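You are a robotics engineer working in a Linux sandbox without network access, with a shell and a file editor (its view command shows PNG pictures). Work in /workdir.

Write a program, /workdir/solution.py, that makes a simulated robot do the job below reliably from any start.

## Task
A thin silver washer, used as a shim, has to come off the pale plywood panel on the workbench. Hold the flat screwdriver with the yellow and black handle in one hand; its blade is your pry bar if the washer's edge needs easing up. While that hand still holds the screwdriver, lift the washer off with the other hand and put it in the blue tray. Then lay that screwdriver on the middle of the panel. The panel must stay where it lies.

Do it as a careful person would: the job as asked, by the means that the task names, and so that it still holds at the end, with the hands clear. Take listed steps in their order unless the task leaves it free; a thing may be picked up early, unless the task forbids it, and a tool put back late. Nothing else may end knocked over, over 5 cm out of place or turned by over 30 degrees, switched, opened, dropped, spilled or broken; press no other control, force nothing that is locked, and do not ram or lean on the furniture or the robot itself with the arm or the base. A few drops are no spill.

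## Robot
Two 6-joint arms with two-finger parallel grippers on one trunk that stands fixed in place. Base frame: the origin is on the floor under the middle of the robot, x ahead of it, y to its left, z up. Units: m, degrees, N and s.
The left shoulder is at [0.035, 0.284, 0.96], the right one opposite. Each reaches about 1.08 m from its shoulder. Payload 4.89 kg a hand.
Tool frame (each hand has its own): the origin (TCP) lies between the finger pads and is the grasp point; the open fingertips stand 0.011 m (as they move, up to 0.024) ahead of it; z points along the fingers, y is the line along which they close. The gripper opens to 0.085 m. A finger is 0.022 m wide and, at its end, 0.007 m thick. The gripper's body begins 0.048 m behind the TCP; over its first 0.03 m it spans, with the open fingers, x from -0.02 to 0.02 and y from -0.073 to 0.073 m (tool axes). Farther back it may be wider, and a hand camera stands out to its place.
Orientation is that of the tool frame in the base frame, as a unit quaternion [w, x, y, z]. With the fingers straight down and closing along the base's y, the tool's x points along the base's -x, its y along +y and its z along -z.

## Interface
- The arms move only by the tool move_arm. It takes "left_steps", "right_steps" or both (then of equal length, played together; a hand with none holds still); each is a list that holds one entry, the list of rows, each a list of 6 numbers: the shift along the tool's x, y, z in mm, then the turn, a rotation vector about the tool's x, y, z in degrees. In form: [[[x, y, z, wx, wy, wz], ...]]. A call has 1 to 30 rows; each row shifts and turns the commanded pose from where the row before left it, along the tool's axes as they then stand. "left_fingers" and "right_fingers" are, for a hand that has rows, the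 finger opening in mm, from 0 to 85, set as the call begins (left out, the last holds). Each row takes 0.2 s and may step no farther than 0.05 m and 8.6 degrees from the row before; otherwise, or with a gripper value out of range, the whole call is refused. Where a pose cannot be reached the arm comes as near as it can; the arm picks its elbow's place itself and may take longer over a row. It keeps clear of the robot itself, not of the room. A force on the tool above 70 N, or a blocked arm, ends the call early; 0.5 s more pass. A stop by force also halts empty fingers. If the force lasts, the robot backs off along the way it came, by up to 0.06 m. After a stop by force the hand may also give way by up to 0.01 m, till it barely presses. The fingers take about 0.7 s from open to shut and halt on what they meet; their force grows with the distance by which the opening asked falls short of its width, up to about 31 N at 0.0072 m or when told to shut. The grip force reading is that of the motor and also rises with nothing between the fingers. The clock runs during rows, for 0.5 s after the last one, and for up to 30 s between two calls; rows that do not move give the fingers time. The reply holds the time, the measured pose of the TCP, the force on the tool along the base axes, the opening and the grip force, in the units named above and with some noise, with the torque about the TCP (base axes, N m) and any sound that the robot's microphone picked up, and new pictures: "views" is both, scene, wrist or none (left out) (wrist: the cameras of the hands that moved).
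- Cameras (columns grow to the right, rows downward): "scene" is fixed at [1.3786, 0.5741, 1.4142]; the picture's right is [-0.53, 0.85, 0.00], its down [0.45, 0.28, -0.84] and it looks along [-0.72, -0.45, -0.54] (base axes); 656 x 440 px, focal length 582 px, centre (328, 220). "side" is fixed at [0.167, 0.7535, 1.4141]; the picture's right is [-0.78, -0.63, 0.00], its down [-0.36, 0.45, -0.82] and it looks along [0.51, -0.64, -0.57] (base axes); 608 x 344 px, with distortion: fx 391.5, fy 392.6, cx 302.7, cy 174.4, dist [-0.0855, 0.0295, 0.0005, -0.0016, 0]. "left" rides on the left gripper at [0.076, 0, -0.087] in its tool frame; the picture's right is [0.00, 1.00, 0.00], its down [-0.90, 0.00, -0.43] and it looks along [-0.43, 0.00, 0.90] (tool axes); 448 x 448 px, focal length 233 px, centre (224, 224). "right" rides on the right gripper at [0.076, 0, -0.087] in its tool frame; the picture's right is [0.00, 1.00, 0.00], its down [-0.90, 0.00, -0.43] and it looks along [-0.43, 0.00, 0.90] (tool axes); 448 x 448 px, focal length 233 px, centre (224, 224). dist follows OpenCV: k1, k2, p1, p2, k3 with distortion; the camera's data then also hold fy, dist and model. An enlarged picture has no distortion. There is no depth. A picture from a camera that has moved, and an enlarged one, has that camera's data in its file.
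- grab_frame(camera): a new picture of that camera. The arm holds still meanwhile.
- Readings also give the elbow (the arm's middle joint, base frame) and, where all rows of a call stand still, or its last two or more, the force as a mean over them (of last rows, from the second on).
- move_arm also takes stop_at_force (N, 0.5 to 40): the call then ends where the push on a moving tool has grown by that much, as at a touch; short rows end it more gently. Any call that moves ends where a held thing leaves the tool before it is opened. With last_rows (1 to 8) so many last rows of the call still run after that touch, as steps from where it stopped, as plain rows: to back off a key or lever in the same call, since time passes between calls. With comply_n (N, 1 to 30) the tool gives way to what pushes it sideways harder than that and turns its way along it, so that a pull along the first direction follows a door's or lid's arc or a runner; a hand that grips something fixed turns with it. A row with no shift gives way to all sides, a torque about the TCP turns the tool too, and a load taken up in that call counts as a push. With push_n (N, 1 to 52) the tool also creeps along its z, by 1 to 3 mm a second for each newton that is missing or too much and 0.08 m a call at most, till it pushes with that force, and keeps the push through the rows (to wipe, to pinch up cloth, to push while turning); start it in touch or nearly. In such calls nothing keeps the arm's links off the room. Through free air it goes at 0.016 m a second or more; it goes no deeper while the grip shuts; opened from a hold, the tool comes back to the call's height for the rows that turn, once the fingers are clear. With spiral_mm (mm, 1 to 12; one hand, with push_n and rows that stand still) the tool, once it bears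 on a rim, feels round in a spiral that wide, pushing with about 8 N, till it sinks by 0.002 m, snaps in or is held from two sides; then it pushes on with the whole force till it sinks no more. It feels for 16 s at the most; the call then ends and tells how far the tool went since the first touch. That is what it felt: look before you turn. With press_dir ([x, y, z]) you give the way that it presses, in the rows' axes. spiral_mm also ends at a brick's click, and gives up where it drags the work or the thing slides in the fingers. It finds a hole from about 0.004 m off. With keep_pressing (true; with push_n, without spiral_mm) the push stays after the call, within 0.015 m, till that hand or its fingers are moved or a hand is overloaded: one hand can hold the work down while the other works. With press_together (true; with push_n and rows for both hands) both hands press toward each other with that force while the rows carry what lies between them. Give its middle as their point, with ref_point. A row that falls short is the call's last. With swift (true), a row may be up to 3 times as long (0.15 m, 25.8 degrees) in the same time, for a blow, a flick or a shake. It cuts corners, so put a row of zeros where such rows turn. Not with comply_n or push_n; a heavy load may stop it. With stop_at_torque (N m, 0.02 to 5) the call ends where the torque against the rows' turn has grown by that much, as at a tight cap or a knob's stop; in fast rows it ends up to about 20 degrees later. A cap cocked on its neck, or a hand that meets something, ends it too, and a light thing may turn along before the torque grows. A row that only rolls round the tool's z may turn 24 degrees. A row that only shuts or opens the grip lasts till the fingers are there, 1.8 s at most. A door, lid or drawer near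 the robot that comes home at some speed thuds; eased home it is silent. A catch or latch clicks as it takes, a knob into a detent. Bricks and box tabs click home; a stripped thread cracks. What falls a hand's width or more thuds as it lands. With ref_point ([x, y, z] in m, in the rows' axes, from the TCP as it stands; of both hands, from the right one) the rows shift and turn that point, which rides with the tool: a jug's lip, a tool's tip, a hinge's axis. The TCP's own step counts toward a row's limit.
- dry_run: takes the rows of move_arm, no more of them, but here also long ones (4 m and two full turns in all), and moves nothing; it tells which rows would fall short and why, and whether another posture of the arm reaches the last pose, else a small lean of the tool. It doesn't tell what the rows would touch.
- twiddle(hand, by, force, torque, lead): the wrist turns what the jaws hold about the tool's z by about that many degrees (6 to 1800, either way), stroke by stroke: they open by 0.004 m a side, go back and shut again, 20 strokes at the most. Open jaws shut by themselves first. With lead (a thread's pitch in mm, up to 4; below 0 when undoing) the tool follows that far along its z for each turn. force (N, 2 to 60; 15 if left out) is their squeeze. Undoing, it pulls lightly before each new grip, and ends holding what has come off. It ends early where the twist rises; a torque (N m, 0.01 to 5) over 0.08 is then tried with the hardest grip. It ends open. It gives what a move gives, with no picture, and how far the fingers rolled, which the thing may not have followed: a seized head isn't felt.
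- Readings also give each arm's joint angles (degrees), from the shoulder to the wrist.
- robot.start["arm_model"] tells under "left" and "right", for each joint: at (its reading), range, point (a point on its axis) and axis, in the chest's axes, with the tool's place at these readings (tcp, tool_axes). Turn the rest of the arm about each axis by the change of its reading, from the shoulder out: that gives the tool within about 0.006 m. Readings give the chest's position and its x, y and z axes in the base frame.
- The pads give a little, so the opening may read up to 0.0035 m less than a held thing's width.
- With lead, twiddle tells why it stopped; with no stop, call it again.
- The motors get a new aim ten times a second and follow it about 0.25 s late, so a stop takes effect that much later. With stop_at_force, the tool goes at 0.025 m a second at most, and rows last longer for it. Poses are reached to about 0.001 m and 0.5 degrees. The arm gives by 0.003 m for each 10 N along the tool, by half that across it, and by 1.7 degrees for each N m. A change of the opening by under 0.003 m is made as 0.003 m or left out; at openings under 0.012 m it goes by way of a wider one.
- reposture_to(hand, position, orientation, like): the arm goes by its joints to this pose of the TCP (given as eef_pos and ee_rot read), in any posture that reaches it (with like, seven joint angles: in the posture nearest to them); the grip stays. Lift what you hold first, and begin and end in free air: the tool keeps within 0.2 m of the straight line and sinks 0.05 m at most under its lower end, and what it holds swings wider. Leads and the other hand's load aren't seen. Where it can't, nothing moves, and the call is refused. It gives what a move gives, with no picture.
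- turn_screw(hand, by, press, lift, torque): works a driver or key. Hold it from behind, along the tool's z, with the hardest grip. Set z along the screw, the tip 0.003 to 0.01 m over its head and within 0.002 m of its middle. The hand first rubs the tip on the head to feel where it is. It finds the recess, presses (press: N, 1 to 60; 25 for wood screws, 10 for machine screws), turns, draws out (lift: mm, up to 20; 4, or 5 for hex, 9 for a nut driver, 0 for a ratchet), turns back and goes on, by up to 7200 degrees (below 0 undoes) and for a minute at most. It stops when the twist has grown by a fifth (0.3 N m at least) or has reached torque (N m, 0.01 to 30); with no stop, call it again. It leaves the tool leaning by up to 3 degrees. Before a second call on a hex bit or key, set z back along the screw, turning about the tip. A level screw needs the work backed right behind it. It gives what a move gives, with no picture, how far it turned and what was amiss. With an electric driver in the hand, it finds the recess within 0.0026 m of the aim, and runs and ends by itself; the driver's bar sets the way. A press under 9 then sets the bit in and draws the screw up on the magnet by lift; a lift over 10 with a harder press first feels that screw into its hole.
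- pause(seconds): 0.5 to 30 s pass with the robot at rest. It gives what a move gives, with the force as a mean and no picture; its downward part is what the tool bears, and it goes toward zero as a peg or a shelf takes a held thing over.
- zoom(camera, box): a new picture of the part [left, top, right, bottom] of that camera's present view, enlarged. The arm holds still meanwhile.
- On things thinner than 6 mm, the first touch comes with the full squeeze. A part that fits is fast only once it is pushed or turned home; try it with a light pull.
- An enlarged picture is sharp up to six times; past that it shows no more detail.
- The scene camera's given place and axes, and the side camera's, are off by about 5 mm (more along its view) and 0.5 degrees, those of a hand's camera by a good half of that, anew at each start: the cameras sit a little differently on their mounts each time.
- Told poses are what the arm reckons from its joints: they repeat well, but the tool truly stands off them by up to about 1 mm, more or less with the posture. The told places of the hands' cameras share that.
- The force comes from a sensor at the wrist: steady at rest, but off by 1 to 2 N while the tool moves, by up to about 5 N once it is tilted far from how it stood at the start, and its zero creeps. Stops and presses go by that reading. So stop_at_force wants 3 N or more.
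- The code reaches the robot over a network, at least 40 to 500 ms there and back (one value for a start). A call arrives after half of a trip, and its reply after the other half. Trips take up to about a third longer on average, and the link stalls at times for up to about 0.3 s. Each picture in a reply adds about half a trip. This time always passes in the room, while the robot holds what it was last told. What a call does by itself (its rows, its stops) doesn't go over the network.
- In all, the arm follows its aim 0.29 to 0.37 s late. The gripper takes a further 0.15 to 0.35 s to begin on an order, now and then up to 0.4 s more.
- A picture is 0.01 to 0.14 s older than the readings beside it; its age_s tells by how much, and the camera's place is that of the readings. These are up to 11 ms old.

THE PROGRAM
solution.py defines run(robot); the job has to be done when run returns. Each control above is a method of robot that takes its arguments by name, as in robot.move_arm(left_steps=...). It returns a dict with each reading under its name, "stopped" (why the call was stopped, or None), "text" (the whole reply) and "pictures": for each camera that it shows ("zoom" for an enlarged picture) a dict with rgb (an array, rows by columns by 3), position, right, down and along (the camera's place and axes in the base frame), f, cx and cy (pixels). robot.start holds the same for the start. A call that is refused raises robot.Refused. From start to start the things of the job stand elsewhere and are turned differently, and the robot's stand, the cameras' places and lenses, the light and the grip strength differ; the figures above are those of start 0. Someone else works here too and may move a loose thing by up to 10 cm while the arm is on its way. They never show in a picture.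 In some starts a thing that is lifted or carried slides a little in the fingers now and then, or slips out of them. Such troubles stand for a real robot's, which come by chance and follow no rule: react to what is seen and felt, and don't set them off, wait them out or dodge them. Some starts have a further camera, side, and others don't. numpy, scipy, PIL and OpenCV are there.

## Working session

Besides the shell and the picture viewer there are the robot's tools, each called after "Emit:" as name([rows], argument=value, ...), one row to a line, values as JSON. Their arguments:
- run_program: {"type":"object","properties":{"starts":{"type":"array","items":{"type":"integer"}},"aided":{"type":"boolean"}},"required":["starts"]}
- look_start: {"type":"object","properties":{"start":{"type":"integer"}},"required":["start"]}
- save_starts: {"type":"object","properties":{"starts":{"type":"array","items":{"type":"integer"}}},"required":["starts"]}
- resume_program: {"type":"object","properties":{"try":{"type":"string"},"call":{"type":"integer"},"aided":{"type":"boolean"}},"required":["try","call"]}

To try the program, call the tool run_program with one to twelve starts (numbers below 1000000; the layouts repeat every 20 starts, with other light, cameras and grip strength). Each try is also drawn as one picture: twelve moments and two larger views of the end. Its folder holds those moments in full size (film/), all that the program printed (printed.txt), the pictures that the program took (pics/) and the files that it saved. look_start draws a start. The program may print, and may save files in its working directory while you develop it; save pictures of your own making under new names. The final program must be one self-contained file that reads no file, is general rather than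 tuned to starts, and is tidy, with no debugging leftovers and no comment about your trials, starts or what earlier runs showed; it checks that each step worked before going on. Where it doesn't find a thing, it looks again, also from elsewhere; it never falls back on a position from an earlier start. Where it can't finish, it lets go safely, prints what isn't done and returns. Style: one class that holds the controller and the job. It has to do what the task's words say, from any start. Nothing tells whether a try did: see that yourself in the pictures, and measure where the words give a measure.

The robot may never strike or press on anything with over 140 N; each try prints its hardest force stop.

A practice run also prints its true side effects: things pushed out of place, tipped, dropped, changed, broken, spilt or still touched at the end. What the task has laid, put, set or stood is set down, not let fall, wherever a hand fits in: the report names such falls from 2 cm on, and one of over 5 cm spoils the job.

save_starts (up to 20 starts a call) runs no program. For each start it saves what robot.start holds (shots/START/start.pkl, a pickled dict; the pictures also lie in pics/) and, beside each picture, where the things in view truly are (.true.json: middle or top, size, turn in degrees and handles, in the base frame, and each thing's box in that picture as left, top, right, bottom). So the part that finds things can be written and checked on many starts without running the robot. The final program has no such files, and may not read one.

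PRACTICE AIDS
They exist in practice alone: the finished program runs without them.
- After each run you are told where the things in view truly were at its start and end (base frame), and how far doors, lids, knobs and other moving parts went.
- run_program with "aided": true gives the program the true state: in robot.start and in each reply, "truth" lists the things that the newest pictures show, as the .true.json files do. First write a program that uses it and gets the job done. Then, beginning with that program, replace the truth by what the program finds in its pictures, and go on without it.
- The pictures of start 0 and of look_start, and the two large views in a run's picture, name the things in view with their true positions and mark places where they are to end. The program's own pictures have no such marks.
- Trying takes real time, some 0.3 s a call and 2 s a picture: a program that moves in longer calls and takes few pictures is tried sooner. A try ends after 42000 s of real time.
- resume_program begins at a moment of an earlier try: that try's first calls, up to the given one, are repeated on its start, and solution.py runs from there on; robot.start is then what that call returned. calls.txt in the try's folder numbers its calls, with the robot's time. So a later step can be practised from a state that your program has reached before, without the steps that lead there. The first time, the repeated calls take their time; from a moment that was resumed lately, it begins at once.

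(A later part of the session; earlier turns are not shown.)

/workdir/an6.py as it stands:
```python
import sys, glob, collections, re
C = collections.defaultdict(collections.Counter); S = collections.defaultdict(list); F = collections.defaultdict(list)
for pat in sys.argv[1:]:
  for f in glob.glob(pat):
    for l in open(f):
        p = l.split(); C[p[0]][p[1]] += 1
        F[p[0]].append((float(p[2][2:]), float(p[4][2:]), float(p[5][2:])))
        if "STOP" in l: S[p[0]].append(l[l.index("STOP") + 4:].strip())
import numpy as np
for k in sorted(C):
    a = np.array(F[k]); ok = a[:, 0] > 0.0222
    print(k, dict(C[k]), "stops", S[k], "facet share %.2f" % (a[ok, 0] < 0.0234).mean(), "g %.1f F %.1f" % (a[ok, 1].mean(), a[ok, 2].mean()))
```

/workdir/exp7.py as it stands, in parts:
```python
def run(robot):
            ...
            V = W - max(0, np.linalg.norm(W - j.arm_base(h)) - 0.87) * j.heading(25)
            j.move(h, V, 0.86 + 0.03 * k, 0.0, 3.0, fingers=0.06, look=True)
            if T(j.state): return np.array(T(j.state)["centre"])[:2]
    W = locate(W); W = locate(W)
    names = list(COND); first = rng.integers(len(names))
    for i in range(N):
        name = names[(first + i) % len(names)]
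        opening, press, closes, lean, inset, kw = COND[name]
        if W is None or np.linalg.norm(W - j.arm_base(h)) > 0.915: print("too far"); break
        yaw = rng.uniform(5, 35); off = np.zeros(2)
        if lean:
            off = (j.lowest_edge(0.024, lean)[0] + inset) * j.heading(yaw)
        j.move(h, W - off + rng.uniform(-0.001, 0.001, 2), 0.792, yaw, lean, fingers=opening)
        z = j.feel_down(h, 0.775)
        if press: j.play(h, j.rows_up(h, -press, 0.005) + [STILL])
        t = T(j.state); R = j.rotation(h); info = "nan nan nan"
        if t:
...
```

Emit:
run_program(starts=[1,41,61,81,101,121,141,161,181,241], aided=true)

```text
start 1: the program ran to its end; ended at 668 s after 368 calls; force stops 2, the hardest at 70 N; side effects: none; picture: runs/017_start1/film.png
truly, at the start (base frame, m): flat screwdriver middle [0.76, 0.482, 0.765], turned -14.0 degrees; washer middle [0.863, -0.201, 0.762], turned -138.0 degrees; parts tray middle [0.814, -0.366, 0.763], turned 161.0 degrees; plywood back blank middle [0.81, -0.015, 0.755], turned 0.0 degrees; spray bottle trigger middle [0.923, -0.35, 0.975], turned to -0.0 degrees (shut 0.0, open 20.0); spray bottle middle [0.96, -0.35, 0.885], turned 0.0 degrees
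truly, at the end (base frame, m): flat screwdriver middle [0.76, 0.482, 0.765], turned -14.0 degrees; washer middle [0.871, -0.211, 0.762], turned -134.0 degrees; parts tray middle [0.814, -0.366, 0.763], turned 161.0 degrees; plywood back blank middle [0.81, -0.015, 0.755], turned 0.0 degrees; spray bottle middle [0.96, -0.35, 0.885], turned 0.0 degrees; spray bottle trigger middle [0.923, -0.35, 0.975], turned to -0.0 degrees (shut 0.0, open 20.0); spares drawer middle [0.835, 0.09, 0.625], slid to 0.0 (shut 0.0, open 0.36); five-star base middle [1.305, -0.08, 0.789], turned 0.0 degrees
truly, parts that move: spray bottle trigger turns from 0 (shut) to 20 (open) degrees: -0 at the start, -0 to -0 on the way, -0 at the end; spares drawer slides from 0 (shut) to 360 (open) mm: 0 at the start, 0 to 0 on the way, 0 at the end

start 41: the program ran to its end; ended at 622 s after 367 calls; force stops 4, the hardest at 70 N; side effects: none; picture: runs/017_start41/film.png
truly, at the start (base frame, m): flat screwdriver middle [0.76, 0.482, 0.765], turned -14.0 degrees; washer middle [0.863, -0.201, 0.762], turned -138.0 degrees; parts tray middle [0.814, -0.366, 0.763], turned 161.0 degrees; plywood back blank middle [0.81, -0.015, 0.755], turned 0.0 degrees; spray bottle trigger middle [0.923, -0.35, 0.975], turned to -0.0 degrees (shut 0.0, open 20.0); spray bottle middle [0.96, -0.35, 0.885], turned 0.0 degrees
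truly, at the end (base frame, m): flat screwdriver middle [0.76, 0.482, 0.765], turned -14.0 degrees; washer middle [0.857, -0.161, 0.762], turned -142.0 degrees; parts tray middle [0.814, -0.366, 0.763], turned 161.0 degrees; plywood back blank middle [0.81, -0.014, 0.755], turned 0.0 degrees; spray bottle middle [0.96, -0.35, 0.885], turned 0.0 degrees; spray bottle trigger middle [0.923, -0.35, 0.975], turned to -0.0 degrees (shut 0.0, open 20.0); spares drawer middle [0.835, 0.09, 0.625], slid to 0.0 (shut 0.0, open 0.36); five-star base middle [1.305, -0.08, 0.789], turned 0.0 degrees; castor middle [0.961, 0.272, 0.776], turned 80.0 degrees
truly, parts that move: spray bottle trigger turns from 0 (shut) to 20 (open) degrees: -0 at the start, -0 to -0 on the way, -0 at the end; spares drawer slides from 0 (shut) to 360 (open) mm: 0 at the start, 0 to 0 on the way, 0 at the end

start 61: the program ran to its end; ended at 818 s after 364 calls; force stops 5, the hardest at 70 N; side effects: none; picture: runs/017_start61/film.png
truly, at the start (base frame, m): flat screwdriver middle [0.76, 0.482, 0.765], turned -14.0 degrees; washer middle [0.863, -0.201, 0.762], turned -138.0 degrees; parts tray middle [0.814, -0.366, 0.763], turned 161.0 degrees; plywood back blank middle [0.81, -0.015, 0.755], turned 0.0 degrees; spray bottle trigger middle [0.923, -0.35, 0.975], turned to -0.0 degrees (shut 0.0, open 20.0)
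truly, at the end (base frame, m): flat screwdriver middle [0.76, 0.482, 0.765], turned -14.0 degrees; washer middle [0.865, -0.202, 0.762], turned -148.0 degrees; parts tray middle [0.814, -0.366, 0.763], turned 161.0 degrees; plywood back blank middle [0.81, -0.014, 0.755], turned 0.0 degrees; spray bottle middle [0.96, -0.35, 0.885], turned 0.0 degrees; spray bottle trigger middle [0.923, -0.35, 0.975], turned to -0.0 degrees (shut 0.0, open 20.0); spares drawer middle [0.835, 0.09, 0.625], slid to 0.0 (shut 0.0, open 0.36); five-star base middle [1.305, -0.08, 0.789], turned 0.0 degrees
truly, parts that move: spray bottle trigger turns from 0 (shut) to 20 (open) degrees: -0 at the start, -0 to -0 on the way, -0 at the end; spares drawer slides from 0 (shut) to 360 (open) mm: 0 at the start, 0 to 0 on the way, 0 at the end

start 81: the program ran to its end; ended at 621 s after 364 calls; force stops 2, the hardest at 70 N; side effects: none; picture: runs/017_start81/film.png
truly, at the start (base frame, m): flat screwdriver middle [0.76, 0.482, 0.765], turned -14.0 degrees; washer middle [0.863, -0.201, 0.762], turned -138.0 degrees; parts tray middle [0.814, -0.366, 0.763], turned 161.0 degrees; plywood back blank middle [0.81, -0.015, 0.755], turned 0.0 degrees; spray bottle trigger middle [0.923, -0.35, 0.975], turned to -0.0 degrees (shut 0.0, open 20.0); spray bottle middle [0.96, -0.35, 0.885], turned 0.0 degrees
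truly, at the end (base frame, m): flat screwdriver middle [0.76, 0.482, 0.765], turned -14.0 degrees; washer middle [0.865, -0.199, 0.762], turned -135.0 degrees; parts tray middle [0.814, -0.366, 0.763], turned 161.0 degrees; plywood back blank middle [0.81, -0.015, 0.755], turned 0.0 degrees; spray bottle middle [0.96, -0.35, 0.885], turned 0.0 degrees; spray bottle trigger middle [0.923, -0.35, 0.975], turned to -0.0 degrees (shut 0.0, open 20.0); spares drawer middle [0.835, 0.09, 0.625], slid to 0.0 (shut 0.0, open 0.36); five-star base middle [1.305, -0.08, 0.789], turned 0.0 degrees
truly, parts that move: spray bottle trigger turns from 0 (shut) to 20 (open) degrees: -0 at the start, -0 to -0 on the way, -0 at the end; spares drawer slides from 0 (shut) to 360 (open) mm: 0 at the start, 0 to 0 on the way, 0 at the end

start 101: the program ran to its end; ended at 813 s after 376 calls; force stops 1, the hardest at 70 N; side effects: none; picture: runs/017_start101/film.png
truly, at the start (base frame, m): flat screwdriver middle [0.76, 0.482, 0.765], turned -14.0 degrees; washer middle [0.863, -0.201, 0.762], turned -138.0 degrees; parts tray middle [0.814, -0.366, 0.763], turned 161.0 degrees; plywood back blank middle [0.81, -0.015, 0.755], turned 0.0 degrees; spray bottle trigger middle [0.923, -0.35, 0.975], turned to -0.0 degrees (shut 0.0, open 20.0); spray bottle middle [0.96, -0.35, 0.885], turned 0.0 degrees
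truly, at the end (base frame, m): flat screwdriver middle [0.76, 0.482, 0.765], turned -14.0 degrees; washer middle [0.868, -0.206, 0.762], turned -133.0 degrees; parts tray middle [0.814, -0.366, 0.763], turned 161.0 degrees; plywood back blank middle [0.81, -0.015, 0.755], turned 0.0 degrees; spray bottle middle [0.96, -0.35, 0.885], turned 0.0 degrees; spray bottle trigger middle [0.923, -0.35, 0.975], turned to -0.0 degrees (shut 0.0, open 20.0); spares drawer middle [0.835, 0.09, 0.625], slid to 0.0 (shut 0.0, open 0.36); five-star base middle [1.305, -0.08, 0.789], turned 0.0 degrees
truly, parts that move: spray bottle trigger turns from 0 (shut) to 20 (open) degrees: -0 at the start, -0 to -0 on the way, -0 at the end; spares drawer slides from 0 (shut) to 360 (open) mm: 0 at the start, 0 to 0 on the way, 0 at the end

start 121: the program ran to its end; ended at 688 s after 375 calls; force stops 1, the hardest at 70 N; side effects: none; picture: runs/017_start121/film.png
truly, at the start (base frame, m): flat screwdriver middle [0.76, 0.482, 0.765], turned -14.0 degrees; washer middle [0.863, -0.201, 0.762], turned -138.0 degrees; parts tray middle [0.814, -0.366, 0.763], turned 161.0 degrees; plywood back blank middle [0.81, -0.015, 0.755], turned 0.0 degrees; spray bottle trigger middle [0.923, -0.35, 0.975], turned to -0.0 degrees (shut 0.0, open 20.0)
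truly, at the end (base frame, m): flat screwdriver middle [0.76, 0.482, 0.765], turned -14.0 degrees; washer middle [0.907, -0.088, 0.762], turned -151.0 degrees; parts tray middle [0.814, -0.366, 0.763], turned 161.0 degrees; plywood back blank middle [0.81, -0.015, 0.755], turned 0.0 degrees; spares drawer middle [0.835, 0.09, 0.625], slid to 0.0 (shut 0.0, open 0.36); spray bottle middle [0.96, -0.35, 0.885], turned 0.0 degrees; spray bottle trigger middle [0.923, -0.35, 0.975], turned to -0.0 degrees (shut 0.0, open 20.0); castor middle [0.961, 0.272, 0.776], turned 80.0 degrees; five-star base middle [1.305, -0.08, 0.789], turned 0.0 degrees; third swivel hood of the base middle [0.987, 0.278, 0.776], turned to -0.0 degrees (shut 0.0, open 360.0); third twin wheel of the base middle [1.006, 0.282, 0.776], turned to 0.0 degrees (shut 0.0, open 360.0); castor middle [1.081, 0.258, 0.776], turned 100.0 degrees; fourth swivel hood of the base middle [1.103, 0.274, 0.776], turned to -0.0 degrees (shut 0.0, open 360.0); fourth twin wheel of the base middle [1.12, 0.284, 0.776], turned to 0.0 degrees (shut 0.0, open 360.0)
truly, parts that move: spray bottle trigger turns from 0 (shut) to 20 (open) degrees: -0 at the start, -0 to -0 on the way, -0 at the end; spares drawer slides from 0 (shut) to 360 (open) mm: 0 at the start, 0 to 0 on the way, 0 at the end; third swivel hood of the base turns from 0 (shut) to 360 (open) degrees: -0 at the start, -0 to -0 on the way, -0 at the end; third twin wheel of the base turns from 0 (shut) to 360 (open) degrees: 0 at the start, 0 to 0 on the way, 0 at the end; fourth swivel hood of the base turns from 0 (shut) to 360 (open) degrees: -0 at the start, -0 to -0 on the way, -0 at the end; fourth twin wheel of the base turns from 0 (shut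) to 360 (open) degrees: 0 at the start, 0 to 0 on the way, 0 at the end

start 141: the program ran to its end; ended at 640 s after 368 calls; force stops 2, the hardest at 70 N; side effects: none; picture: runs/017_start141/film.png
truly, at the start (base frame, m): flat screwdriver middle [0.76, 0.482, 0.765], turned -14.0 degrees; washer middle [0.863, -0.201, 0.762], turned -138.0 degrees; parts tray middle [0.814, -0.366, 0.763], turned 161.0 degrees; plywood back blank middle [0.81, -0.015, 0.755], turned 0.0 degrees; spray bottle trigger middle [0.923, -0.35, 0.975], turned to -0.0 degrees (shut 0.0, open 20.0)
truly, at the end (base frame, m): flat screwdriver middle [0.76, 0.482, 0.765], turned -14.0 degrees; washer middle [0.864, -0.214, 0.762], turned -138.0 degrees; parts tray middle [0.814, -0.366, 0.763], turned 161.0 degrees; plywood back blank middle [0.81, -0.014, 0.755], turned 0.0 degrees; spray bottle middle [0.96, -0.35, 0.885], turned 0.0 degrees; spray bottle trigger middle [0.923, -0.35, 0.975], turned to -0.0 degrees (shut 0.0, open 20.0); spares drawer middle [0.835, 0.09, 0.625], slid to 0.0 (shut 0.0, open 0.36); five-star base middle [1.305, -0.08, 0.789], turned 0.0 degrees
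truly, parts that move: spray bottle trigger turns from 0 (shut) to 20 (open) degrees: -0 at the start, -0 to -0 on the way, -0 at the end; spares drawer slides from 0 (shut) to 360 (open) mm: 0 at the start, 0 to 0 on the way, 0 at the end

start 161: the program ran to its end; ended at 592 s after 368 calls; force stops 0; side effects: none; picture: runs/017_start161/film.png
truly, at the start (base frame, m): flat screwdriver middle [0.76, 0.482, 0.765], turned -14.0 degrees; washer middle [0.863, -0.201, 0.762], turned -138.0 degrees; parts tray middle [0.814, -0.366, 0.763], turned 161.0 degrees; plywood back blank middle [0.81, -0.015, 0.755], turned 0.0 degrees; spray bottle trigger middle [0.923, -0.35, 0.975], turned to -0.0 degrees (shut 0.0, open 20.0); spray bottle middle [0.96, -0.35, 0.885], turned 0.0 degrees
truly, at the end (base frame, m): flat screwdriver middle [0.76, 0.482, 0.765], turned -14.0 degrees; washer middle [0.908, -0.229, 0.762], turned -138.0 degrees; parts tray middle [0.814, -0.366, 0.763], turned 161.0 degrees; plywood back blank middle [0.81, -0.015, 0.755], turned 0.0 degrees; spray bottle middle [0.96, -0.35, 0.885], turned 0.0 degrees; spray bottle trigger middle [0.923, -0.35, 0.975], turned to -0.0 degrees (shut 0.0, open 20.0); spares drawer middle [0.835, 0.09, 0.625], slid to 0.0 (shut 0.0, open 0.36); five-star base middle [1.305, -0.08, 0.789], turned 0.0 degrees
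truly, parts that move: spray bottle trigger turns from 0 (shut) to 20 (open) degrees: -0 at the start, -0 to -0 on the way, -0 at the end; spares drawer slides from 0 (shut) to 360 (open) mm: 0 at the start, 0 to 0 on the way, 0 at the end

start 181: the program ran to its end; ended at 646 s after 374 calls; force stops 1, the hardest at 70 N; side effects: none; picture: runs/017_start181/film.png
truly, at the start (base frame, m): flat screwdriver middle [0.76, 0.482, 0.765], turned -14.0 degrees; washer middle [0.863, -0.201, 0.762], turned -138.0 degrees; parts tray middle [0.814, -0.366, 0.763], turned 161.0 degrees; plywood back blank middle [0.81, -0.015, 0.755], turned 0.0 degrees; spray bottle trigger middle [0.923, -0.35, 0.975], turned to -0.0 degrees (shut 0.0, open 20.0); spray bottle middle [0.96, -0.35, 0.885], turned 0.0 degrees
truly, at the end (base frame, m): flat screwdriver middle [0.76, 0.482, 0.765], turned -14.0 degrees; washer middle [0.871, -0.212, 0.762], turned -119.0 degrees; parts tray middle [0.814, -0.366, 0.763], turned 161.0 degrees; plywood back blank middle [0.81, -0.015, 0.755], turned 0.0 degrees; spray bottle middle [0.96, -0.35, 0.885], turned 0.0 degrees; spray bottle trigger middle [0.923, -0.35, 0.975], turned to -0.0 degrees (shut 0.0, open 20.0); spares drawer middle [0.835, 0.09, 0.625], slid to 0.0 (shut 0.0, open 0.36); five-star base middle [1.305, -0.08, 0.789], turned 0.0 degrees
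truly, parts that move: spray bottle trigger turns from 0 (shut) to 20 (open) degrees: -0 at the start, -0 to -0 on the way, -0 at the end; spares drawer slides from 0 (shut) to 360 (open) mm: 0 at the start, 0 to 0 on the way, 0 at the end

start 241: the program ran to its end; ended at 21 s after 8 calls; force stops 0; side effects: washer was dragged, not carried; picture: runs/017_start241/film.png
truly, at the start (base frame, m): flat screwdriver middle [0.76, 0.482, 0.765], turned -14.0 degrees; washer middle [0.863, -0.201, 0.762], turned -138.0 degrees; parts tray middle [0.814, -0.366, 0.763], turned 161.0 degrees; plywood back blank middle [0.81, -0.015, 0.755], turned 0.0 degrees; spray bottle trigger middle [0.923, -0.35, 0.975], turned to -0.0 degrees (shut 0.0, open 20.0); spray bottle middle [0.96, -0.35, 0.885], turned 0.0 degrees; castor middle [0.961, 0.272, 0.776], turned 80.0 degrees
truly, at the end (base frame, m): flat screwdriver middle [0.76, 0.482, 0.765], turned -14.0 degrees; washer middle [0.936, -0.154, 0.762], turned -134.0 degrees; parts tray middle [0.814, -0.366, 0.763], turned 161.0 degrees; plywood back blank middle [0.81, -0.015, 0.755], turned 0.0 degrees; spray bottle middle [0.96, -0.35, 0.885], turned 0.0 degrees; spray bottle trigger middle [0.923, -0.35, 0.975], turned to -0.0 degrees (shut 0.0, open 20.0); spares drawer middle [0.835, 0.09, 0.625], slid to 0.0 (shut 0.0, open 0.36); five-star base middle [1.305, -0.08, 0.789], turned 0.0 degrees; castor middle [0.961, 0.272, 0.776], turned 80.0 degrees
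truly, parts that move: spray bottle trigger turns from 0 (shut) to 20 (open) degrees: -0 at the start, -0 to -0 on the way, -0 at the end; spares drawer slides from 0 (shut) to 360 (open) mm: 0 at the start, 0 to 0 on the way, 0 at the end
too far
```

```bash
cd /workdir; python3 an6.py 'runs/017_*/res.txt'; cat > an7.py <<'EOF'
import glob, sys, numpy as np
rows = []
for pat in sys.argv[1:]:
  for f in glob.glob(pat):
    for l in open(f):
        p = l.split(); rows.append((p[0], p[1] != "OK", float(p[2][2:]), *map(float, p[6:11])))
for label, sel in (("upright", lambda n: "lean" not in n), ("leaned", lambda n: "lean" in n)):
    a = np.array([r[1:] for r in rows if sel(r[0])], float)
    if not len(a): continue
    a = a[~np.isnan(a).any(1)]
    print(label, len(a))
    for name, v, edges in (("phase", a[:, 2] % 30, np.arange(0, 31, 3)), ("along", a[:, 3], [-5, -1, -0.4, 0.4, 1, 5]), ("|side|", abs(a[:, 4]), [0, 0.4, 0.8, 1.2, 5]), ("|roll|", abs(a[:, 5]), [0, 0.05, 0.1, 0.2, 2]), ("pitch", a[:, 6], [-2, -0.2, -0.05, 0.05, 0.2, 2])):
        print("  ", name, "  ".join(f"{lo:g}:{int(a[m, 0].sum())}/{m.sum()}" + (f"({np.median(a[m, 1]) * 1000:.1f})" if name == "phase" and m.any() else "") for lo, hi in zip(edges, edges[1:]) for m in [(v >= lo) & (v < hi)]))
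EOF
python3 an7.py 'runs/017_*/res.txt'
```

```text
G_press05 {'OK': 78, 'closeFAIL': 1, 'liftFAIL': 2} stops [] facet share 0.23 g 15.4 F 3.5
I_open40 {'OK': 81} stops [] facet share 0.26 g 15.3 F 3.8
J_23_20 {'OK': 80, 'closeFAIL': 2} stops ['close 70 N'] facet share 0.31 g 17.1 F 4.9
L_lean10 {'OK': 71, 'closeFAIL': 6, 'liftFAIL': 4} stops ['close 70 N', 'close 70 N', 'close 70 N', 'close 70 N', 'close 70 N'] facet share 0.38 g 15.6 F 4.8
M_lean5 {'OK': 34, 'closeFAIL': 38, 'liftFAIL': 9} stops ['close 70 N', 'close 70 N', 'close 70 N', 'close 70 N', 'close 70 N', 'close 70 N', 'close 70 N', 'close 70 N', 'close 70 N', 'close 70 N'] facet share 0.41 g 15.1 F 5.0
N_lean20 {'OK': 67, 'liftFAIL': 11, 'closeFAIL': 3} stops [] facet share 0.53 g 16.0 F 4.9
upright 244
   phase 0:2/27(24.0)  3:0/23(23.9)  6:0/31(23.7)  9:1/25(23.6)  12:0/29(23.2)  15:0/20(23.2)  18:0/28(23.6)  21:0/16(23.8)  24:0/18(23.9)  27:2/27(24.0)
   along -5:1/16  -1:0/45  -0.4:0/108  0.4:2/54  1:1/20
   |side| 0:1/82  0.4:1/87  0.8:2/56  1.2:1/19
   |roll| 0:3/163  0.05:0/21  0.1:1/36  0.2:1/24
   pitch -2:1/23  -0.2:1/31  -0.05:3/117  0.05:0/56  0.2:0/17
leaned 243
   phase 0:16/30(23.9)  3:13/27(23.7)  6:6/18(23.2)  9:4/30(23.2)  12:2/20(23.1)  15:2/23(23.2)  18:2/18(23.2)  21:8/30(23.2)  24:11/26(23.6)  27:7/21(23.9)
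   along -5:1/10  -1:8/53  -0.4:24/95  0.4:24/59  1:12/24
   |side| 0:20/83  0.4:32/89  0.8:11/46  1.2:6/23
   |roll| 0:31/91  0.05:19/67  0.1:15/66  0.2:6/19
   pitch -2:14/41  -0.2:16/43  -0.05:10/44  0.05:22/76  0.2:9/39
```

```bash
cd /workdir && cut -c1-190 runs/017_start241/log.txt; cat runs/017_start241/res.txt; echo; for s in 121 161; do head -3 runs/017_start$s/res.txt; sed -n 3,12p runs/017_start$s/log.txt | cut -c1-120; done; echo; head -2 runs/016_start241/res.txt; sed -n 3,14p runs/016_start241/log.txt | cut -c1-120
```

```text
   3.0 right n=11 f=0.06 [0.863, -0.2004, 0.8606] yaw=-0 F=[-0.6, -0.3, 0.2] wL=0.0851 wR=0.0605   
   4.4 right n= 3 f=0.06 [0.8631, -0.2011, 0.8605] yaw=0 F=[-0.2, 0.0, 0.1] wL=0.0851 wR=0.0605   
   6.6 right n= 7 f=0.032 [0.863, -0.2016, 0.7917] yaw=34 F=[-0.2, -0.2, 0.8] wL=0.0851 wR=0.0325   
   8.8 right n= 9 f=None [0.8631, -0.2017, 0.7832] yaw=34 F=[-0.6, -0.1, 0.8] wL=0.0851 wR=0.0325 TOUCH stopped in row 8 (right hand): the force on the tool changed by as much as was asked; 
  10.0 right n= 2 f=None [0.8631, -0.2017, 0.7832] yaw=34 F=[-0.5, 0.0, 2.4] wL=0.0851 wR=0.0325   
  11.8 right n= 3 f=0.023 [0.8628, -0.2016, 0.784] yaw=34 F=[-1.7, -0.1, 4.5] wL=0.0851 wR=0.0224   
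  17.9 right n= 3 f=0.02 [0.8626, -0.2016, 0.7841] yaw=34 F=[-1.4, 0.2, 5.2] wL=0.0851 wR=0.0185   
  20.5 right n= 5 f=0.034 [0.8624, -0.2014, 0.7881] yaw=34 F=[-0.4, 0.4, -0.2] wL=0.0851 wR=0.0343   
J_23_20 closeFAIL w=0.0185 z=0.0009 g=0.1 F=5.2 191.9 87.1 -1.4 0.00 0.00

L_lean10 closeFAIL w=0.0216 z=0.0007 g=1.1 F=4.3 213.0 58.9 58.4 0.35 -0.16
M_lean5 OK w=0.024 z=0.0010 g=20.3 F=4.9 207.6 -0.1 -0.5 -0.05 0.04
N_lean20 OK w=0.0232 z=0.0006 g=19.3 F=4.6 203.9 1.0 -0.8 -0.14 0.09
   7.6 right n= 5 f=0.034 [0.868, -0.2002, 0.7923] yaw=9 F=[-0.3, 0.2, 0.4] wL=0.0852 wR=0.0344   
   9.7 right n= 9 f=None [0.8683, -0.2002, 0.7854] yaw=9 F=[-0.3, 0.0, 0.5] wL=0.0852 wR=0.0344 TOUCH stopped in row 7 (
  11.0 right n= 2 f=None [0.8682, -0.2002, 0.7853] yaw=9 F=[-1.0, 0.1, 2.5] wL=0.0852 wR=0.0344   
  12.9 right n= 3 f=0.021 [0.8691, -0.2004, 0.7861] yaw=9 F=[-1.0, -1.3, 4.3] wL=0.0852 wR=0.0216   
  15.7 right n= 5 f=0.034 [0.8686, -0.2003, 0.7905] yaw=9 F=[0.0, -0.1, -0.4] wL=0.0852 wR=0.0344   
  17.8 right n= 5 f=0.034 [0.9185, -0.132, 0.7918] yaw=14 F=[-0.3, 0.0, 0.1] wL=0.0852 wR=0.0344   
  19.8 right n= 9 f=None [0.9178, -0.132, 0.7846] yaw=14 F=[-0.5, 0.1, 0.7] wL=0.0852 wR=0.0344 TOUCH stopped in row 6 (
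  21.1 right n= 2 f=None [0.9177, -0.132, 0.7845] yaw=14 F=[-0.8, -0.4, 2.4] wL=0.0852 wR=0.0344   
  23.2 right n= 3 f=0.021 [0.9177, -0.1318, 0.7856] yaw=14 F=[0.3, -0.3, 4.9] wL=0.0852 wR=0.024   
  24.5 right n= 2 f=None [0.9176, -0.132, 0.7914] yaw=14 F=[0.0, 0.3, -0.8] wL=0.0852 wR=0.024   
M_lean5 closeFAIL w=0.0215 z=0.0008 g=0.8 F=4.5 209.3 25.5 -54.8 -0.07 -0.01
N_lean20 OK w=0.0231 z=0.0008 g=18.2 F=4.4 226.8 -0.4 -0.2 -0.00 -0.19
G_press05 OK w=0.0241 z=0.0010 g=17.6 F=2.6 208.0 -0.1 0.8 -0.02 -0.11
   6.8 right n= 6 f=0.034 [0.8685, -0.2002, 0.7917] yaw=23 F=[0.2, 0.6, 0.3] wL=0.0851 wR=0.0343   
   8.7 right n= 9 f=None [0.8678, -0.1998, 0.7855] yaw=23 F=[-0.5, -0.1, 2.6] wL=0.0851 wR=0.0343 TOUCH stopped in row 7
   9.9 right n= 2 f=None [0.8678, -0.1999, 0.7854] yaw=23 F=[-0.1, 0.0, 2.2] wL=0.0851 wR=0.0343   
  11.6 right n= 3 f=0.021 [0.8675, -0.1992, 0.7863] yaw=23 F=[-1.9, 1.2, 4.5] wL=0.0851 wR=0.0215   
  14.1 right n= 5 f=0.034 [0.8683, -0.1997, 0.7907] yaw=23 F=[0.4, 0.7, -0.4] wL=0.0851 wR=0.0343   
  16.1 right n= 6 f=0.034 [0.9094, -0.2426, 0.7921] yaw=5 F=[0.0, 0.7, -0.6] wL=0.0851 wR=0.0343   
  17.8 right n= 9 f=None [0.9091, -0.2426, 0.7868] yaw=5 F=[0.4, 0.4, 0.7] wL=0.0851 wR=0.0343 TOUCH stopped in row 6 (r
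  18.9 right n= 2 f=None [0.9091, -0.2426, 0.7868] yaw=5 F=[0.8, 0.4, 2.5] wL=0.0851 wR=0.0343   
  21.0 right n= 3 f=0.021 [0.9089, -0.2427, 0.7876] yaw=5 F=[0.5, 0.3, 4.4] wL=0.0851 wR=0.0231   
  22.1 right n= 2 f=None [0.9092, -0.2422, 0.7937] yaw=5 F=[0.7, 0.3, -0.6] wL=0.0851 wR=0.0231   

B_lean5 OK w=0.0231 z=0.0008 g=20.0 F=7.0
C_press5 OK w=0.0231 z=0.0007 g=19.0 F=11.4
   6.7 right n= 7 f=0.034 [0.8638, -0.2004, 0.7905] yaw=29 F=[-0.2, 0.5, 0.9] wL=0.0851 wR=0.0343   
   8.6 right n= 8 f=None [0.8638, -0.2005, 0.7842] yaw=29 F=[0.4, 0.2, 1.1] wL=0.0851 wR=0.0343 TOUCH stopped in row 7 (
   9.8 right n= 2 f=None [0.8639, -0.2005, 0.7842] yaw=29 F=[-0.2, 0.1, 4.2] wL=0.0851 wR=0.0343   
  12.0 right n= 3 f=0.021 [0.8637, -0.2004, 0.785] yaw=29 F=[-2.7, 1.3, 7.0] wL=0.0851 wR=0.0231   
  13.4 right n= 3 f=None [0.8634, -0.2006, 0.7912] yaw=29 F=[-0.3, 0.4, -0.1] wL=0.0851 wR=0.0231   
  14.5 right n= 2 f=None [0.8635, -0.2003, 0.785] yaw=29 F=[-0.4, 0.6, 1.9] wL=0.0851 wR=0.0231   
  16.7 right n= 5 f=0.034 [0.8633, -0.2004, 0.7901] yaw=29 F=[0.1, 0.9, -0.2] wL=0.0851 wR=0.0339   
  18.3 right n= 4 f=0.034 [0.8637, -0.2012, 0.7914] yaw=24 F=[-0.2, 0.4, -0.2] wL=0.0851 wR=0.0339   
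  20.4 right n= 9 f=None [0.8635, -0.2014, 0.7831] yaw=24 F=[0.0, 0.7, 1.1] wL=0.0851 wR=0.0339 TOUCH stopped in row 7 (
  21.6 right n= 2 f=None [0.8635, -0.2014, 0.7831] yaw=24 F=[-2.5, -0.2, 9.7] wL=0.0851 wR=0.0339   
  23.6 right n= 3 f=0.021 [0.8642, -0.2012, 0.7838] yaw=24 F=[-2.7, -0.4, 11.4] wL=0.0851 wR=0.0231   
  24.9 right n= 3 f=None [0.8643, -0.201, 0.7902] yaw=24 F=[-0.3, 0.6, 0.1] wL=0.0851 wR=0.0231   
```

View /workdir/runs/017_start241/film.png

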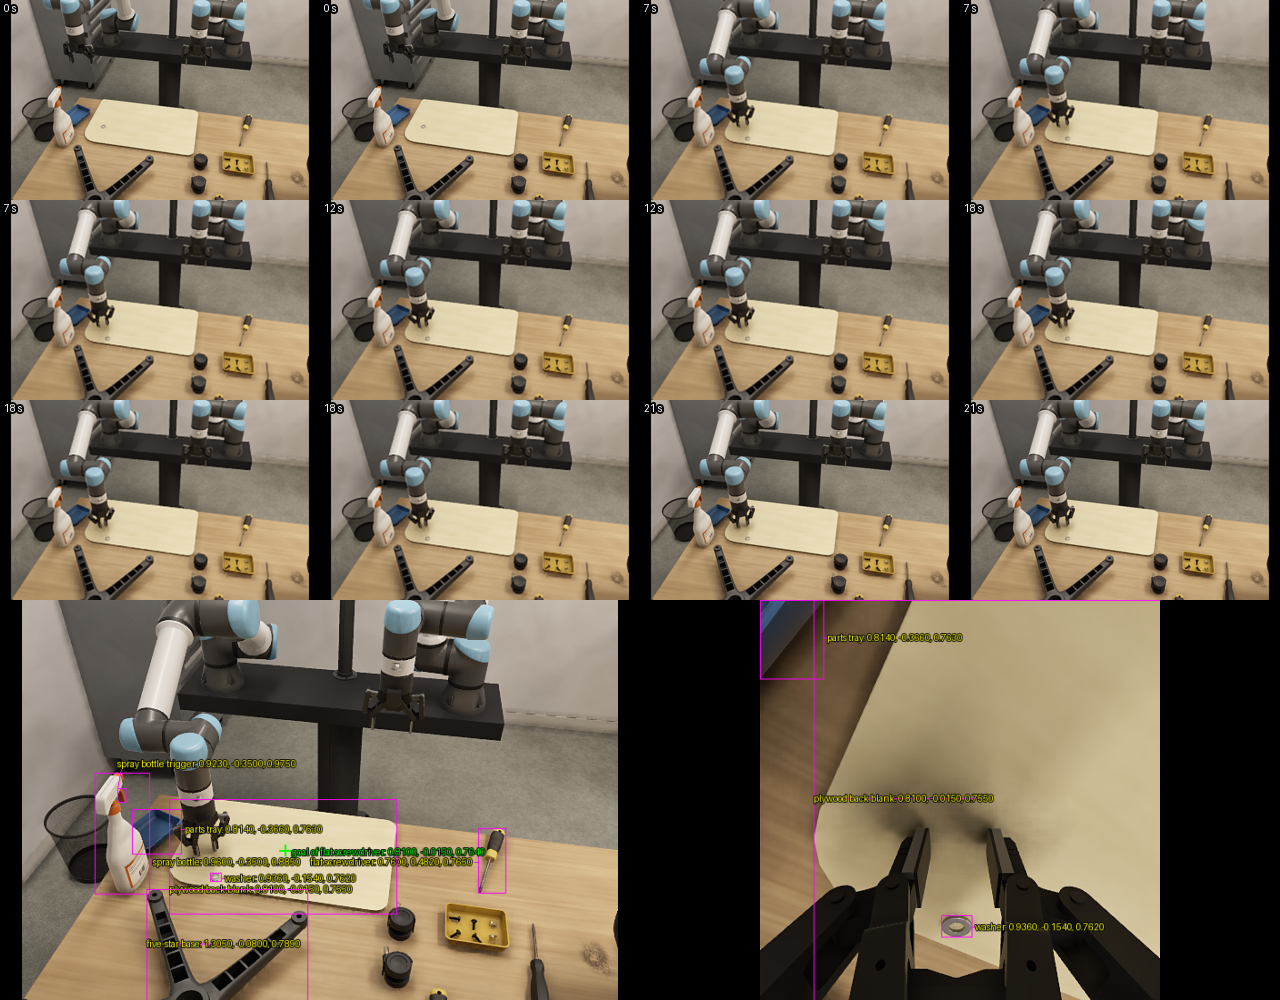

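```bash
cd /workdir && python3 - <<'EOF'
import glob, numpy as np
for cond in ("N_lean20", "L_lean10"):
    a = np.array([(l.split()[1] != "OK", *map(float, l.split()[6:9])) for f in glob.glob('runs/017_*/res.txt') for l in open(f) if l.startswith(cond)], float)
    a = a[abs(a[:, 2]) < 5]
    e = [-5, -0.8, -0.3, 0.3, 0.8, 5]
    print(cond, [f"{lo}:{int(a[m, 0].sum())}/{m.sum()}" for lo, hi in zip(e, e[1:]) for m in [(a[:, 2] >= lo) & (a[:, 2] < hi)]])
EOF
(cat core.py hooks.py exp7.py; cat <<'EOF'
N = 54
COND = {"I_open40": (0.040, 0.0, (0.021,), 0, 0, {}),
        "O_open44": (0.044, 0.0, (0.021,), 0, 0, {}),
        "P_lean22_in0": (0.040, 0.0, (0.021,), 22, 0.0, {}),
        "Q_lean22_in-1": (0.040, 0.0, (0.021,), 22, -0.001, {}),
        "R_lean25_in0": (0.040, 0.0, (0.021,), 25, 0.0, {}),
        "S_lean16_in0": (0.040, 0.0, (0.021,), 16, 0.0, {})}
EOF
) | sed 's/> 0.915: print/> 0.918: print/' > solution.py; python3 -m py_compile solution.py
```

```text
N_lean20 ['-5:1/9', '-0.8:0/16', '-0.3:3/22', '0.3:6/22', '0.8:4/12']
L_lean10 ['-5:0/11', '-0.8:1/17', '-0.3:5/29', '0.3:1/15', '0.8:2/8']
```

Emit:
run_program(starts=[1,41,61,81,101,141,161,181], aided=true)

```text
start 1: the program ran to its end; ended at 572 s after 310 calls; force stops 0; side effects: none; picture: runs/018_start1/film.png
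truly, at the start (base frame, m): flat screwdriver middle [0.76, 0.482, 0.765], turned -14.0 degrees; washer middle [0.863, -0.201, 0.762], turned -138.0 degrees; parts tray middle [0.814, -0.366, 0.763], turned 161.0 degrees; plywood back blank middle [0.81, -0.015, 0.755], turned 0.0 degrees; spray bottle trigger middle [0.923, -0.35, 0.975], turned to -0.0 degrees (shut 0.0, open 20.0); spray bottle middle [0.96, -0.35, 0.885], turned 0.0 degrees
truly, at the end (base frame, m): flat screwdriver middle [0.76, 0.482, 0.765], turned -14.0 degrees; washer middle [0.854, -0.214, 0.762], turned -140.0 degrees; parts tray middle [0.814, -0.366, 0.763], turned 161.0 degrees; plywood back blank middle [0.811, -0.015, 0.755], turned 0.0 degrees; spray bottle middle [0.96, -0.35, 0.885], turned 0.0 degrees; spray bottle trigger middle [0.923, -0.35, 0.975], turned to -0.0 degrees (shut 0.0, open 20.0); spares drawer middle [0.835, 0.09, 0.625], slid to 0.0 (shut 0.0, open 0.36); five-star base middle [1.305, -0.08, 0.789], turned 0.0 degrees
truly, parts that move: spray bottle trigger turns from 0 (shut) to 20 (open) degrees: -0 at the start, -0 to -0 on the way, -0 at the end; spares drawer slides from 0 (shut) to 360 (open) mm: 0 at the start, 0 to 0 on the way, 0 at the end

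start 41: the program ran to its end; ended at 552 s after 324 calls; force stops 0; side effects: none; picture: runs/018_start41/film.png
truly, at the start (base frame, m): flat screwdriver middle [0.76, 0.482, 0.765], turned -14.0 degrees; washer middle [0.863, -0.201, 0.762], turned -138.0 degrees; parts tray middle [0.814, -0.366, 0.763], turned 161.0 degrees; plywood back blank middle [0.81, -0.015, 0.755], turned 0.0 degrees; spray bottle trigger middle [0.923, -0.35, 0.975], turned to -0.0 degrees (shut 0.0, open 20.0); spray bottle middle [0.96, -0.35, 0.885], turned 0.0 degrees
truly, at the end (base frame, m): flat screwdriver middle [0.76, 0.482, 0.765], turned -14.0 degrees; washer middle [0.815, -0.143, 0.762], turned -118.0 degrees; parts tray middle [0.814, -0.366, 0.763], turned 161.0 degrees; plywood back blank middle [0.81, -0.015, 0.755], turned 0.0 degrees; spray bottle middle [0.96, -0.35, 0.885], turned 0.0 degrees; spares drawer middle [0.835, 0.09, 0.625], slid to 0.0 (shut 0.0, open 0.36); spray bottle trigger middle [0.923, -0.35, 0.975], turned to -0.0 degrees (shut 0.0, open 20.0); castor middle [0.961, 0.272, 0.776], turned 80.0 degrees
truly, parts that move: spray bottle trigger turns from 0 (shut) to 20 (open) degrees: -0 at the start, -0 to -0 on the way, -0 at the end; spares drawer slides from 0 (shut) to 360 (open) mm: 0 at the start, 0 to 0 on the way, 0 at the end

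start 61: the program ran to its end; ended at 789 s after 322 calls; force stops 0; side effects: none; picture: runs/018_start61/film.png
truly, at the start (base frame, m): flat screwdriver middle [0.76, 0.482, 0.765], turned -14.0 degrees; washer middle [0.863, -0.201, 0.762], turned -138.0 degrees; parts tray middle [0.814, -0.366, 0.763], turned 161.0 degrees; plywood back blank middle [0.81, -0.015, 0.755], turned 0.0 degrees; spray bottle trigger middle [0.923, -0.35, 0.975], turned to -0.0 degrees (shut 0.0, open 20.0)
truly, at the end (base frame, m): flat screwdriver middle [0.76, 0.482, 0.765], turned -14.0 degrees; washer middle [0.835, -0.119, 0.762], turned -155.0 degrees; parts tray middle [0.814, -0.366, 0.763], turned 161.0 degrees; plywood back blank middle [0.81, -0.015, 0.755], turned 0.0 degrees; spares drawer middle [0.835, 0.09, 0.625], slid to 0.0 (shut 0.0, open 0.36); spray bottle middle [0.96, -0.35, 0.885], turned 0.0 degrees; spray bottle trigger middle [0.923, -0.35, 0.975], turned to -0.0 degrees (shut 0.0, open 20.0); castor middle [0.961, 0.272, 0.776], turned 80.0 degrees; third swivel hood of the base middle [0.987, 0.278, 0.776], turned to -0.0 degrees (shut 0.0, open 360.0); third twin wheel of the base middle [1.006, 0.282, 0.776], turned to 0.0 degrees (shut 0.0, open 360.0); five-star base middle [1.305, -0.08, 0.789], turned 0.0 degrees; castor middle [1.081, 0.258, 0.776], turned 100.0 degrees
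truly, parts that move: spray bottle trigger turns from 0 (shut) to 20 (open) degrees: -0 at the start, -0 to -0 on the way, -0 at the end; spares drawer slides from 0 (shut) to 360 (open) mm: 0 at the start, 0 to 0 on the way, 0 at the end; third swivel hood of the base turns from 0 (shut) to 360 (open) degrees: -0 at the start, -0 to -0 on the way, -0 at the end; third twin wheel of the base turns from 0 (shut) to 360 (open) degrees: 0 at the start, 0 to 0 on the way, 0 at the end

start 81: the program ran to its end; ended at 550 s after 324 calls; force stops 0; side effects: none; picture: runs/018_start81/film.png
truly, at the start (base frame, m): flat screwdriver middle [0.76, 0.482, 0.765], turned -14.0 degrees; washer middle [0.863, -0.201, 0.762], turned -138.0 degrees; parts tray middle [0.814, -0.366, 0.763], turned 161.0 degrees; plywood back blank middle [0.81, -0.015, 0.755], turned 0.0 degrees; spray bottle trigger middle [0.923, -0.35, 0.975], turned to -0.0 degrees (shut 0.0, open 20.0); spray bottle middle [0.96, -0.35, 0.885], turned 0.0 degrees
truly, at the end (base frame, m): flat screwdriver middle [0.76, 0.482, 0.765], turned -14.0 degrees; washer middle [0.911, -0.159, 0.762], turned -131.0 degrees; parts tray middle [0.814, -0.366, 0.763], turned 161.0 degrees; plywood back blank middle [0.811, -0.017, 0.755], turned 0.0 degrees; spray bottle middle [0.96, -0.35, 0.885], turned 0.0 degrees; spray bottle trigger middle [0.923, -0.35, 0.975], turned to -0.0 degrees (shut 0.0, open 20.0); spares drawer middle [0.835, 0.09, 0.625], slid to 0.0 (shut 0.0, open 0.36); five-star base middle [1.305, -0.08, 0.789], turned 0.0 degrees; castor middle [0.961, 0.272, 0.776], turned 80.0 degrees; third swivel hood of the base middle [0.987, 0.278, 0.776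], turned to -0.0 degrees (shut 0.0, open 360.0)
truly, parts that move: spray bottle trigger turns from 0 (shut) to 20 (open) degrees: -0 at the start, -0 to -0 on the way, -0 at the end; spares drawer slides from 0 (shut) to 360 (open) mm: 0 at the start, 0 to 0 on the way, 0 at the end; third swivel hood of the base turns from 0 (shut) to 360 (open) degrees: -0 at the start, -0 to -0 on the way, -0 at the end; third twin wheel of the base turns from 0 (shut) to 360 (open) degrees: 0 at the start, 0 to 0 on the way, 0 at the end

start 101: the program ran to its end; ended at 812 s after 326 calls; force stops 0; side effects: none; picture: runs/018_start101/film.png
truly, at the start (base frame, m): flat screwdriver middle [0.76, 0.482, 0.765], turned -14.0 degrees; washer middle [0.863, -0.201, 0.762], turned -138.0 degrees; parts tray middle [0.814, -0.366, 0.763], turned 161.0 degrees; plywood back blank middle [0.81, -0.015, 0.755], turned 0.0 degrees; spray bottle trigger middle [0.923, -0.35, 0.975], turned to -0.0 degrees (shut 0.0, open 20.0); spray bottle middle [0.96, -0.35, 0.885], turned 0.0 degrees
truly, at the end (base frame, m): flat screwdriver middle [0.76, 0.482, 0.765], turned -14.0 degrees; washer middle [0.864, -0.204, 0.762], turned -133.0 degrees; parts tray middle [0.814, -0.366, 0.763], turned 161.0 degrees; plywood back blank middle [0.811, -0.015, 0.755], turned 0.0 degrees; spray bottle middle [0.96, -0.35, 0.885], turned 0.0 degrees; spray bottle trigger middle [0.923, -0.35, 0.975], turned to -0.0 degrees (shut 0.0, open 20.0); spares drawer middle [0.835, 0.09, 0.625], slid to 0.0 (shut 0.0, open 0.36); five-star base middle [1.305, -0.08, 0.789], turned 0.0 degrees
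truly, parts that move: spray bottle trigger turns from 0 (shut) to 20 (open) degrees: -0 at the start, -0 to -0 on the way, -0 at the end; spares drawer slides from 0 (shut) to 360 (open) mm: 0 at the start, 0 to 0 on the way, 0 at the end

start 141: the program ran to its end; ended at 388 s after 216 calls; force stops 0; side effects: none; picture: runs/018_start141/film.png
truly, at the start (base frame, m): flat screwdriver middle [0.76, 0.482, 0.765], turned -14.0 degrees; washer middle [0.863, -0.201, 0.762], turned -138.0 degrees; parts tray middle [0.814, -0.366, 0.763], turned 161.0 degrees; plywood back blank middle [0.81, -0.015, 0.755], turned 0.0 degrees; spray bottle trigger middle [0.923, -0.35, 0.975], turned to -0.0 degrees (shut 0.0, open 20.0)
truly, at the end (base frame, m): flat screwdriver middle [0.76, 0.482, 0.765], turned -14.0 degrees; washer middle [0.721, -0.295, 0.751], turned -172.0 degrees; parts tray middle [0.814, -0.366, 0.763], turned 161.0 degrees; plywood back blank middle [0.811, -0.016, 0.755], turned 0.0 degrees; spray bottle middle [0.96, -0.35, 0.885], turned 0.0 degrees; spray bottle trigger middle [0.923, -0.35, 0.975], turned to -0.0 degrees (shut 0.0, open 20.0); spares drawer middle [0.835, 0.09, 0.625], slid to 0.0 (shut 0.0, open 0.36)
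truly, parts that move: spray bottle trigger turns from 0 (shut) to 20 (open) degrees: -0 at the start, -0 to -0 on the way, -0 at the end; spares drawer slides from 0 (shut) to 360 (open) mm: 0 at the start, 0 to 0 on the way, 0 at the end
off panel

start 161: the program ran to its end; ended at 526 s after 322 calls; force stops 1, the hardest at 70 N; side effects: none; picture: runs/018_start161/film.png
truly, at the start (base frame, m): flat screwdriver middle [0.76, 0.482, 0.765], turned -14.0 degrees; washer middle [0.863, -0.201, 0.762], turned -138.0 degrees; parts tray middle [0.814, -0.366, 0.763], turned 161.0 degrees; plywood back blank middle [0.81, -0.015, 0.755], turned 0.0 degrees; spray bottle trigger middle [0.923, -0.35, 0.975], turned to -0.0 degrees (shut 0.0, open 20.0); spray bottle middle [0.96, -0.35, 0.885], turned 0.0 degrees
truly, at the end (base frame, m): flat screwdriver middle [0.76, 0.482, 0.765], turned -14.0 degrees; washer middle [0.862, -0.19, 0.762], turned -138.0 degrees; parts tray middle [0.814, -0.366, 0.763], turned 161.0 degrees; plywood back blank middle [0.81, -0.015, 0.755], turned 0.0 degrees; spray bottle middle [0.96, -0.35, 0.885], turned 0.0 degrees; spray bottle trigger middle [0.923, -0.35, 0.975], turned to -0.0 degrees (shut 0.0, open 20.0); spares drawer middle [0.835, 0.09, 0.625], slid to 0.0 (shut 0.0, open 0.36); five-star base middle [1.305, -0.08, 0.789], turned 0.0 degrees
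truly, parts that move: spray bottle trigger turns from 0 (shut) to 20 (open) degrees: -0 at the start, -0 to -0 on the way, -0 at the end; spares drawer slides from 0 (shut) to 360 (open) mm: 0 at the start, 0 to 0 on the way, 0 at the end

start 181: the program ran to its end; ended at 555 s after 318 calls; force stops 2, the hardest at 70 N; side effects: none; picture: runs/018_start181/film.png
truly, at the start (base frame, m): flat screwdriver middle [0.76, 0.482, 0.765], turned -14.0 degrees; washer middle [0.863, -0.201, 0.762], turned -138.0 degrees; parts tray middle [0.814, -0.366, 0.763], turned 161.0 degrees; plywood back blank middle [0.81, -0.015, 0.755], turned 0.0 degrees; spray bottle trigger middle [0.923, -0.35, 0.975], turned to -0.0 degrees (shut 0.0, open 20.0); spray bottle middle [0.96, -0.35, 0.885], turned 0.0 degrees
truly, at the end (base frame, m): flat screwdriver middle [0.76, 0.482, 0.765], turned -14.0 degrees; washer middle [0.859, -0.216, 0.762], turned -135.0 degrees; parts tray middle [0.814, -0.366, 0.763], turned 161.0 degrees; plywood back blank middle [0.81, -0.015, 0.755], turned 0.0 degrees; spray bottle middle [0.96, -0.35, 0.885], turned 0.0 degrees; spray bottle trigger middle [0.923, -0.35, 0.975], turned to -0.0 degrees (shut 0.0, open 20.0); spares drawer middle [0.835, 0.09, 0.625], slid to 0.0 (shut 0.0, open 0.36); five-star base middle [1.305, -0.08, 0.789], turned 0.0 degrees
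truly, parts that move: spray bottle trigger turns from 0 (shut) to 20 (open) degrees: -0 at the start, -0 to -0 on the way, -0 at the end; spares drawer slides from 0 (shut) to 360 (open) mm: 0 at the start, 0 to 0 on the way, 0 at the end
```

```bash
cd /workdir; python3 an6.py 'runs/018_*/res.txt'; python3 an7.py 'runs/018_*/res.txt'
```

```text
I_open40 {'OK': 61, 'closeFAIL': 4, 'liftFAIL': 4} stops ['close 70 N', 'close 70 N'] facet share 0.29 g 14.1 F 3.9
O_open44 {'OK': 67, 'closeFAIL': 1, 'liftFAIL': 1} stops [] facet share 0.32 g 14.5 F 4.2
P_lean22_in0 {'OK': 61, 'liftFAIL': 5, 'closeFAIL': 4} stops [] facet share 0.42 g 14.0 F 3.4
Q_lean22_in-1 {'OK': 60, 'closeFAIL': 9, 'liftFAIL': 1} stops ['close 70 N'] facet share 0.55 g 14.3 F 3.4
R_lean25_in0 {'OK': 61, 'liftFAIL': 4, 'closeFAIL': 4} stops [] facet share 0.65 g 14.1 F 3.3
S_lean16_in0 {'OK': 64, 'liftFAIL': 2, 'closeFAIL': 3} stops [] facet share 0.39 g 14.1 F 3.6
upright 138
   phase 0:3/15(23.9)  3:0/14(23.9)  6:3/17(23.7)  9:2/22(23.6)  12:0/12(23.1)  15:0/17(23.1)  18:0/13(23.7)  21:1/8(23.8)  24:1/11(24.0)  27:0/9(23.9)
   along -5:1/7  -1:2/22  -0.4:3/68  0.4:3/30  1:0/10
   |side| 0:4/49  0.4:4/44  0.8:1/28  1.2:0/16
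   |roll| 0:2/55  0.05:0/19  0.1:0/40  0.2:8/24
   pitch -2:4/11  -0.2:2/28  -0.05:3/46  0.05:1/29  0.2:0/24
leaned 278
   phase 0:10/33(23.9)  3:8/29(23.7)  6:3/31(23.7)  9:0/27(23.1)  12:1/31(23.2)  15:0/14(23.1)  18:0/33(23.1)  21:1/28(23.6)  24:1/28(23.7)  27:8/24(23.7)
   along -5:3/15  -1:8/66  -0.4:11/111  0.4:5/66  1:4/19
   |side| 0:8/101  0.4:17/88  0.8:4/62  1.2:1/25
   |roll| 0:7/86  0.05:10/62  0.1:11/82  0.2:4/48
   pitch -2:0/21  -0.2:10/61  -0.05:3/58  0.05:12/85  0.2:7/53
```

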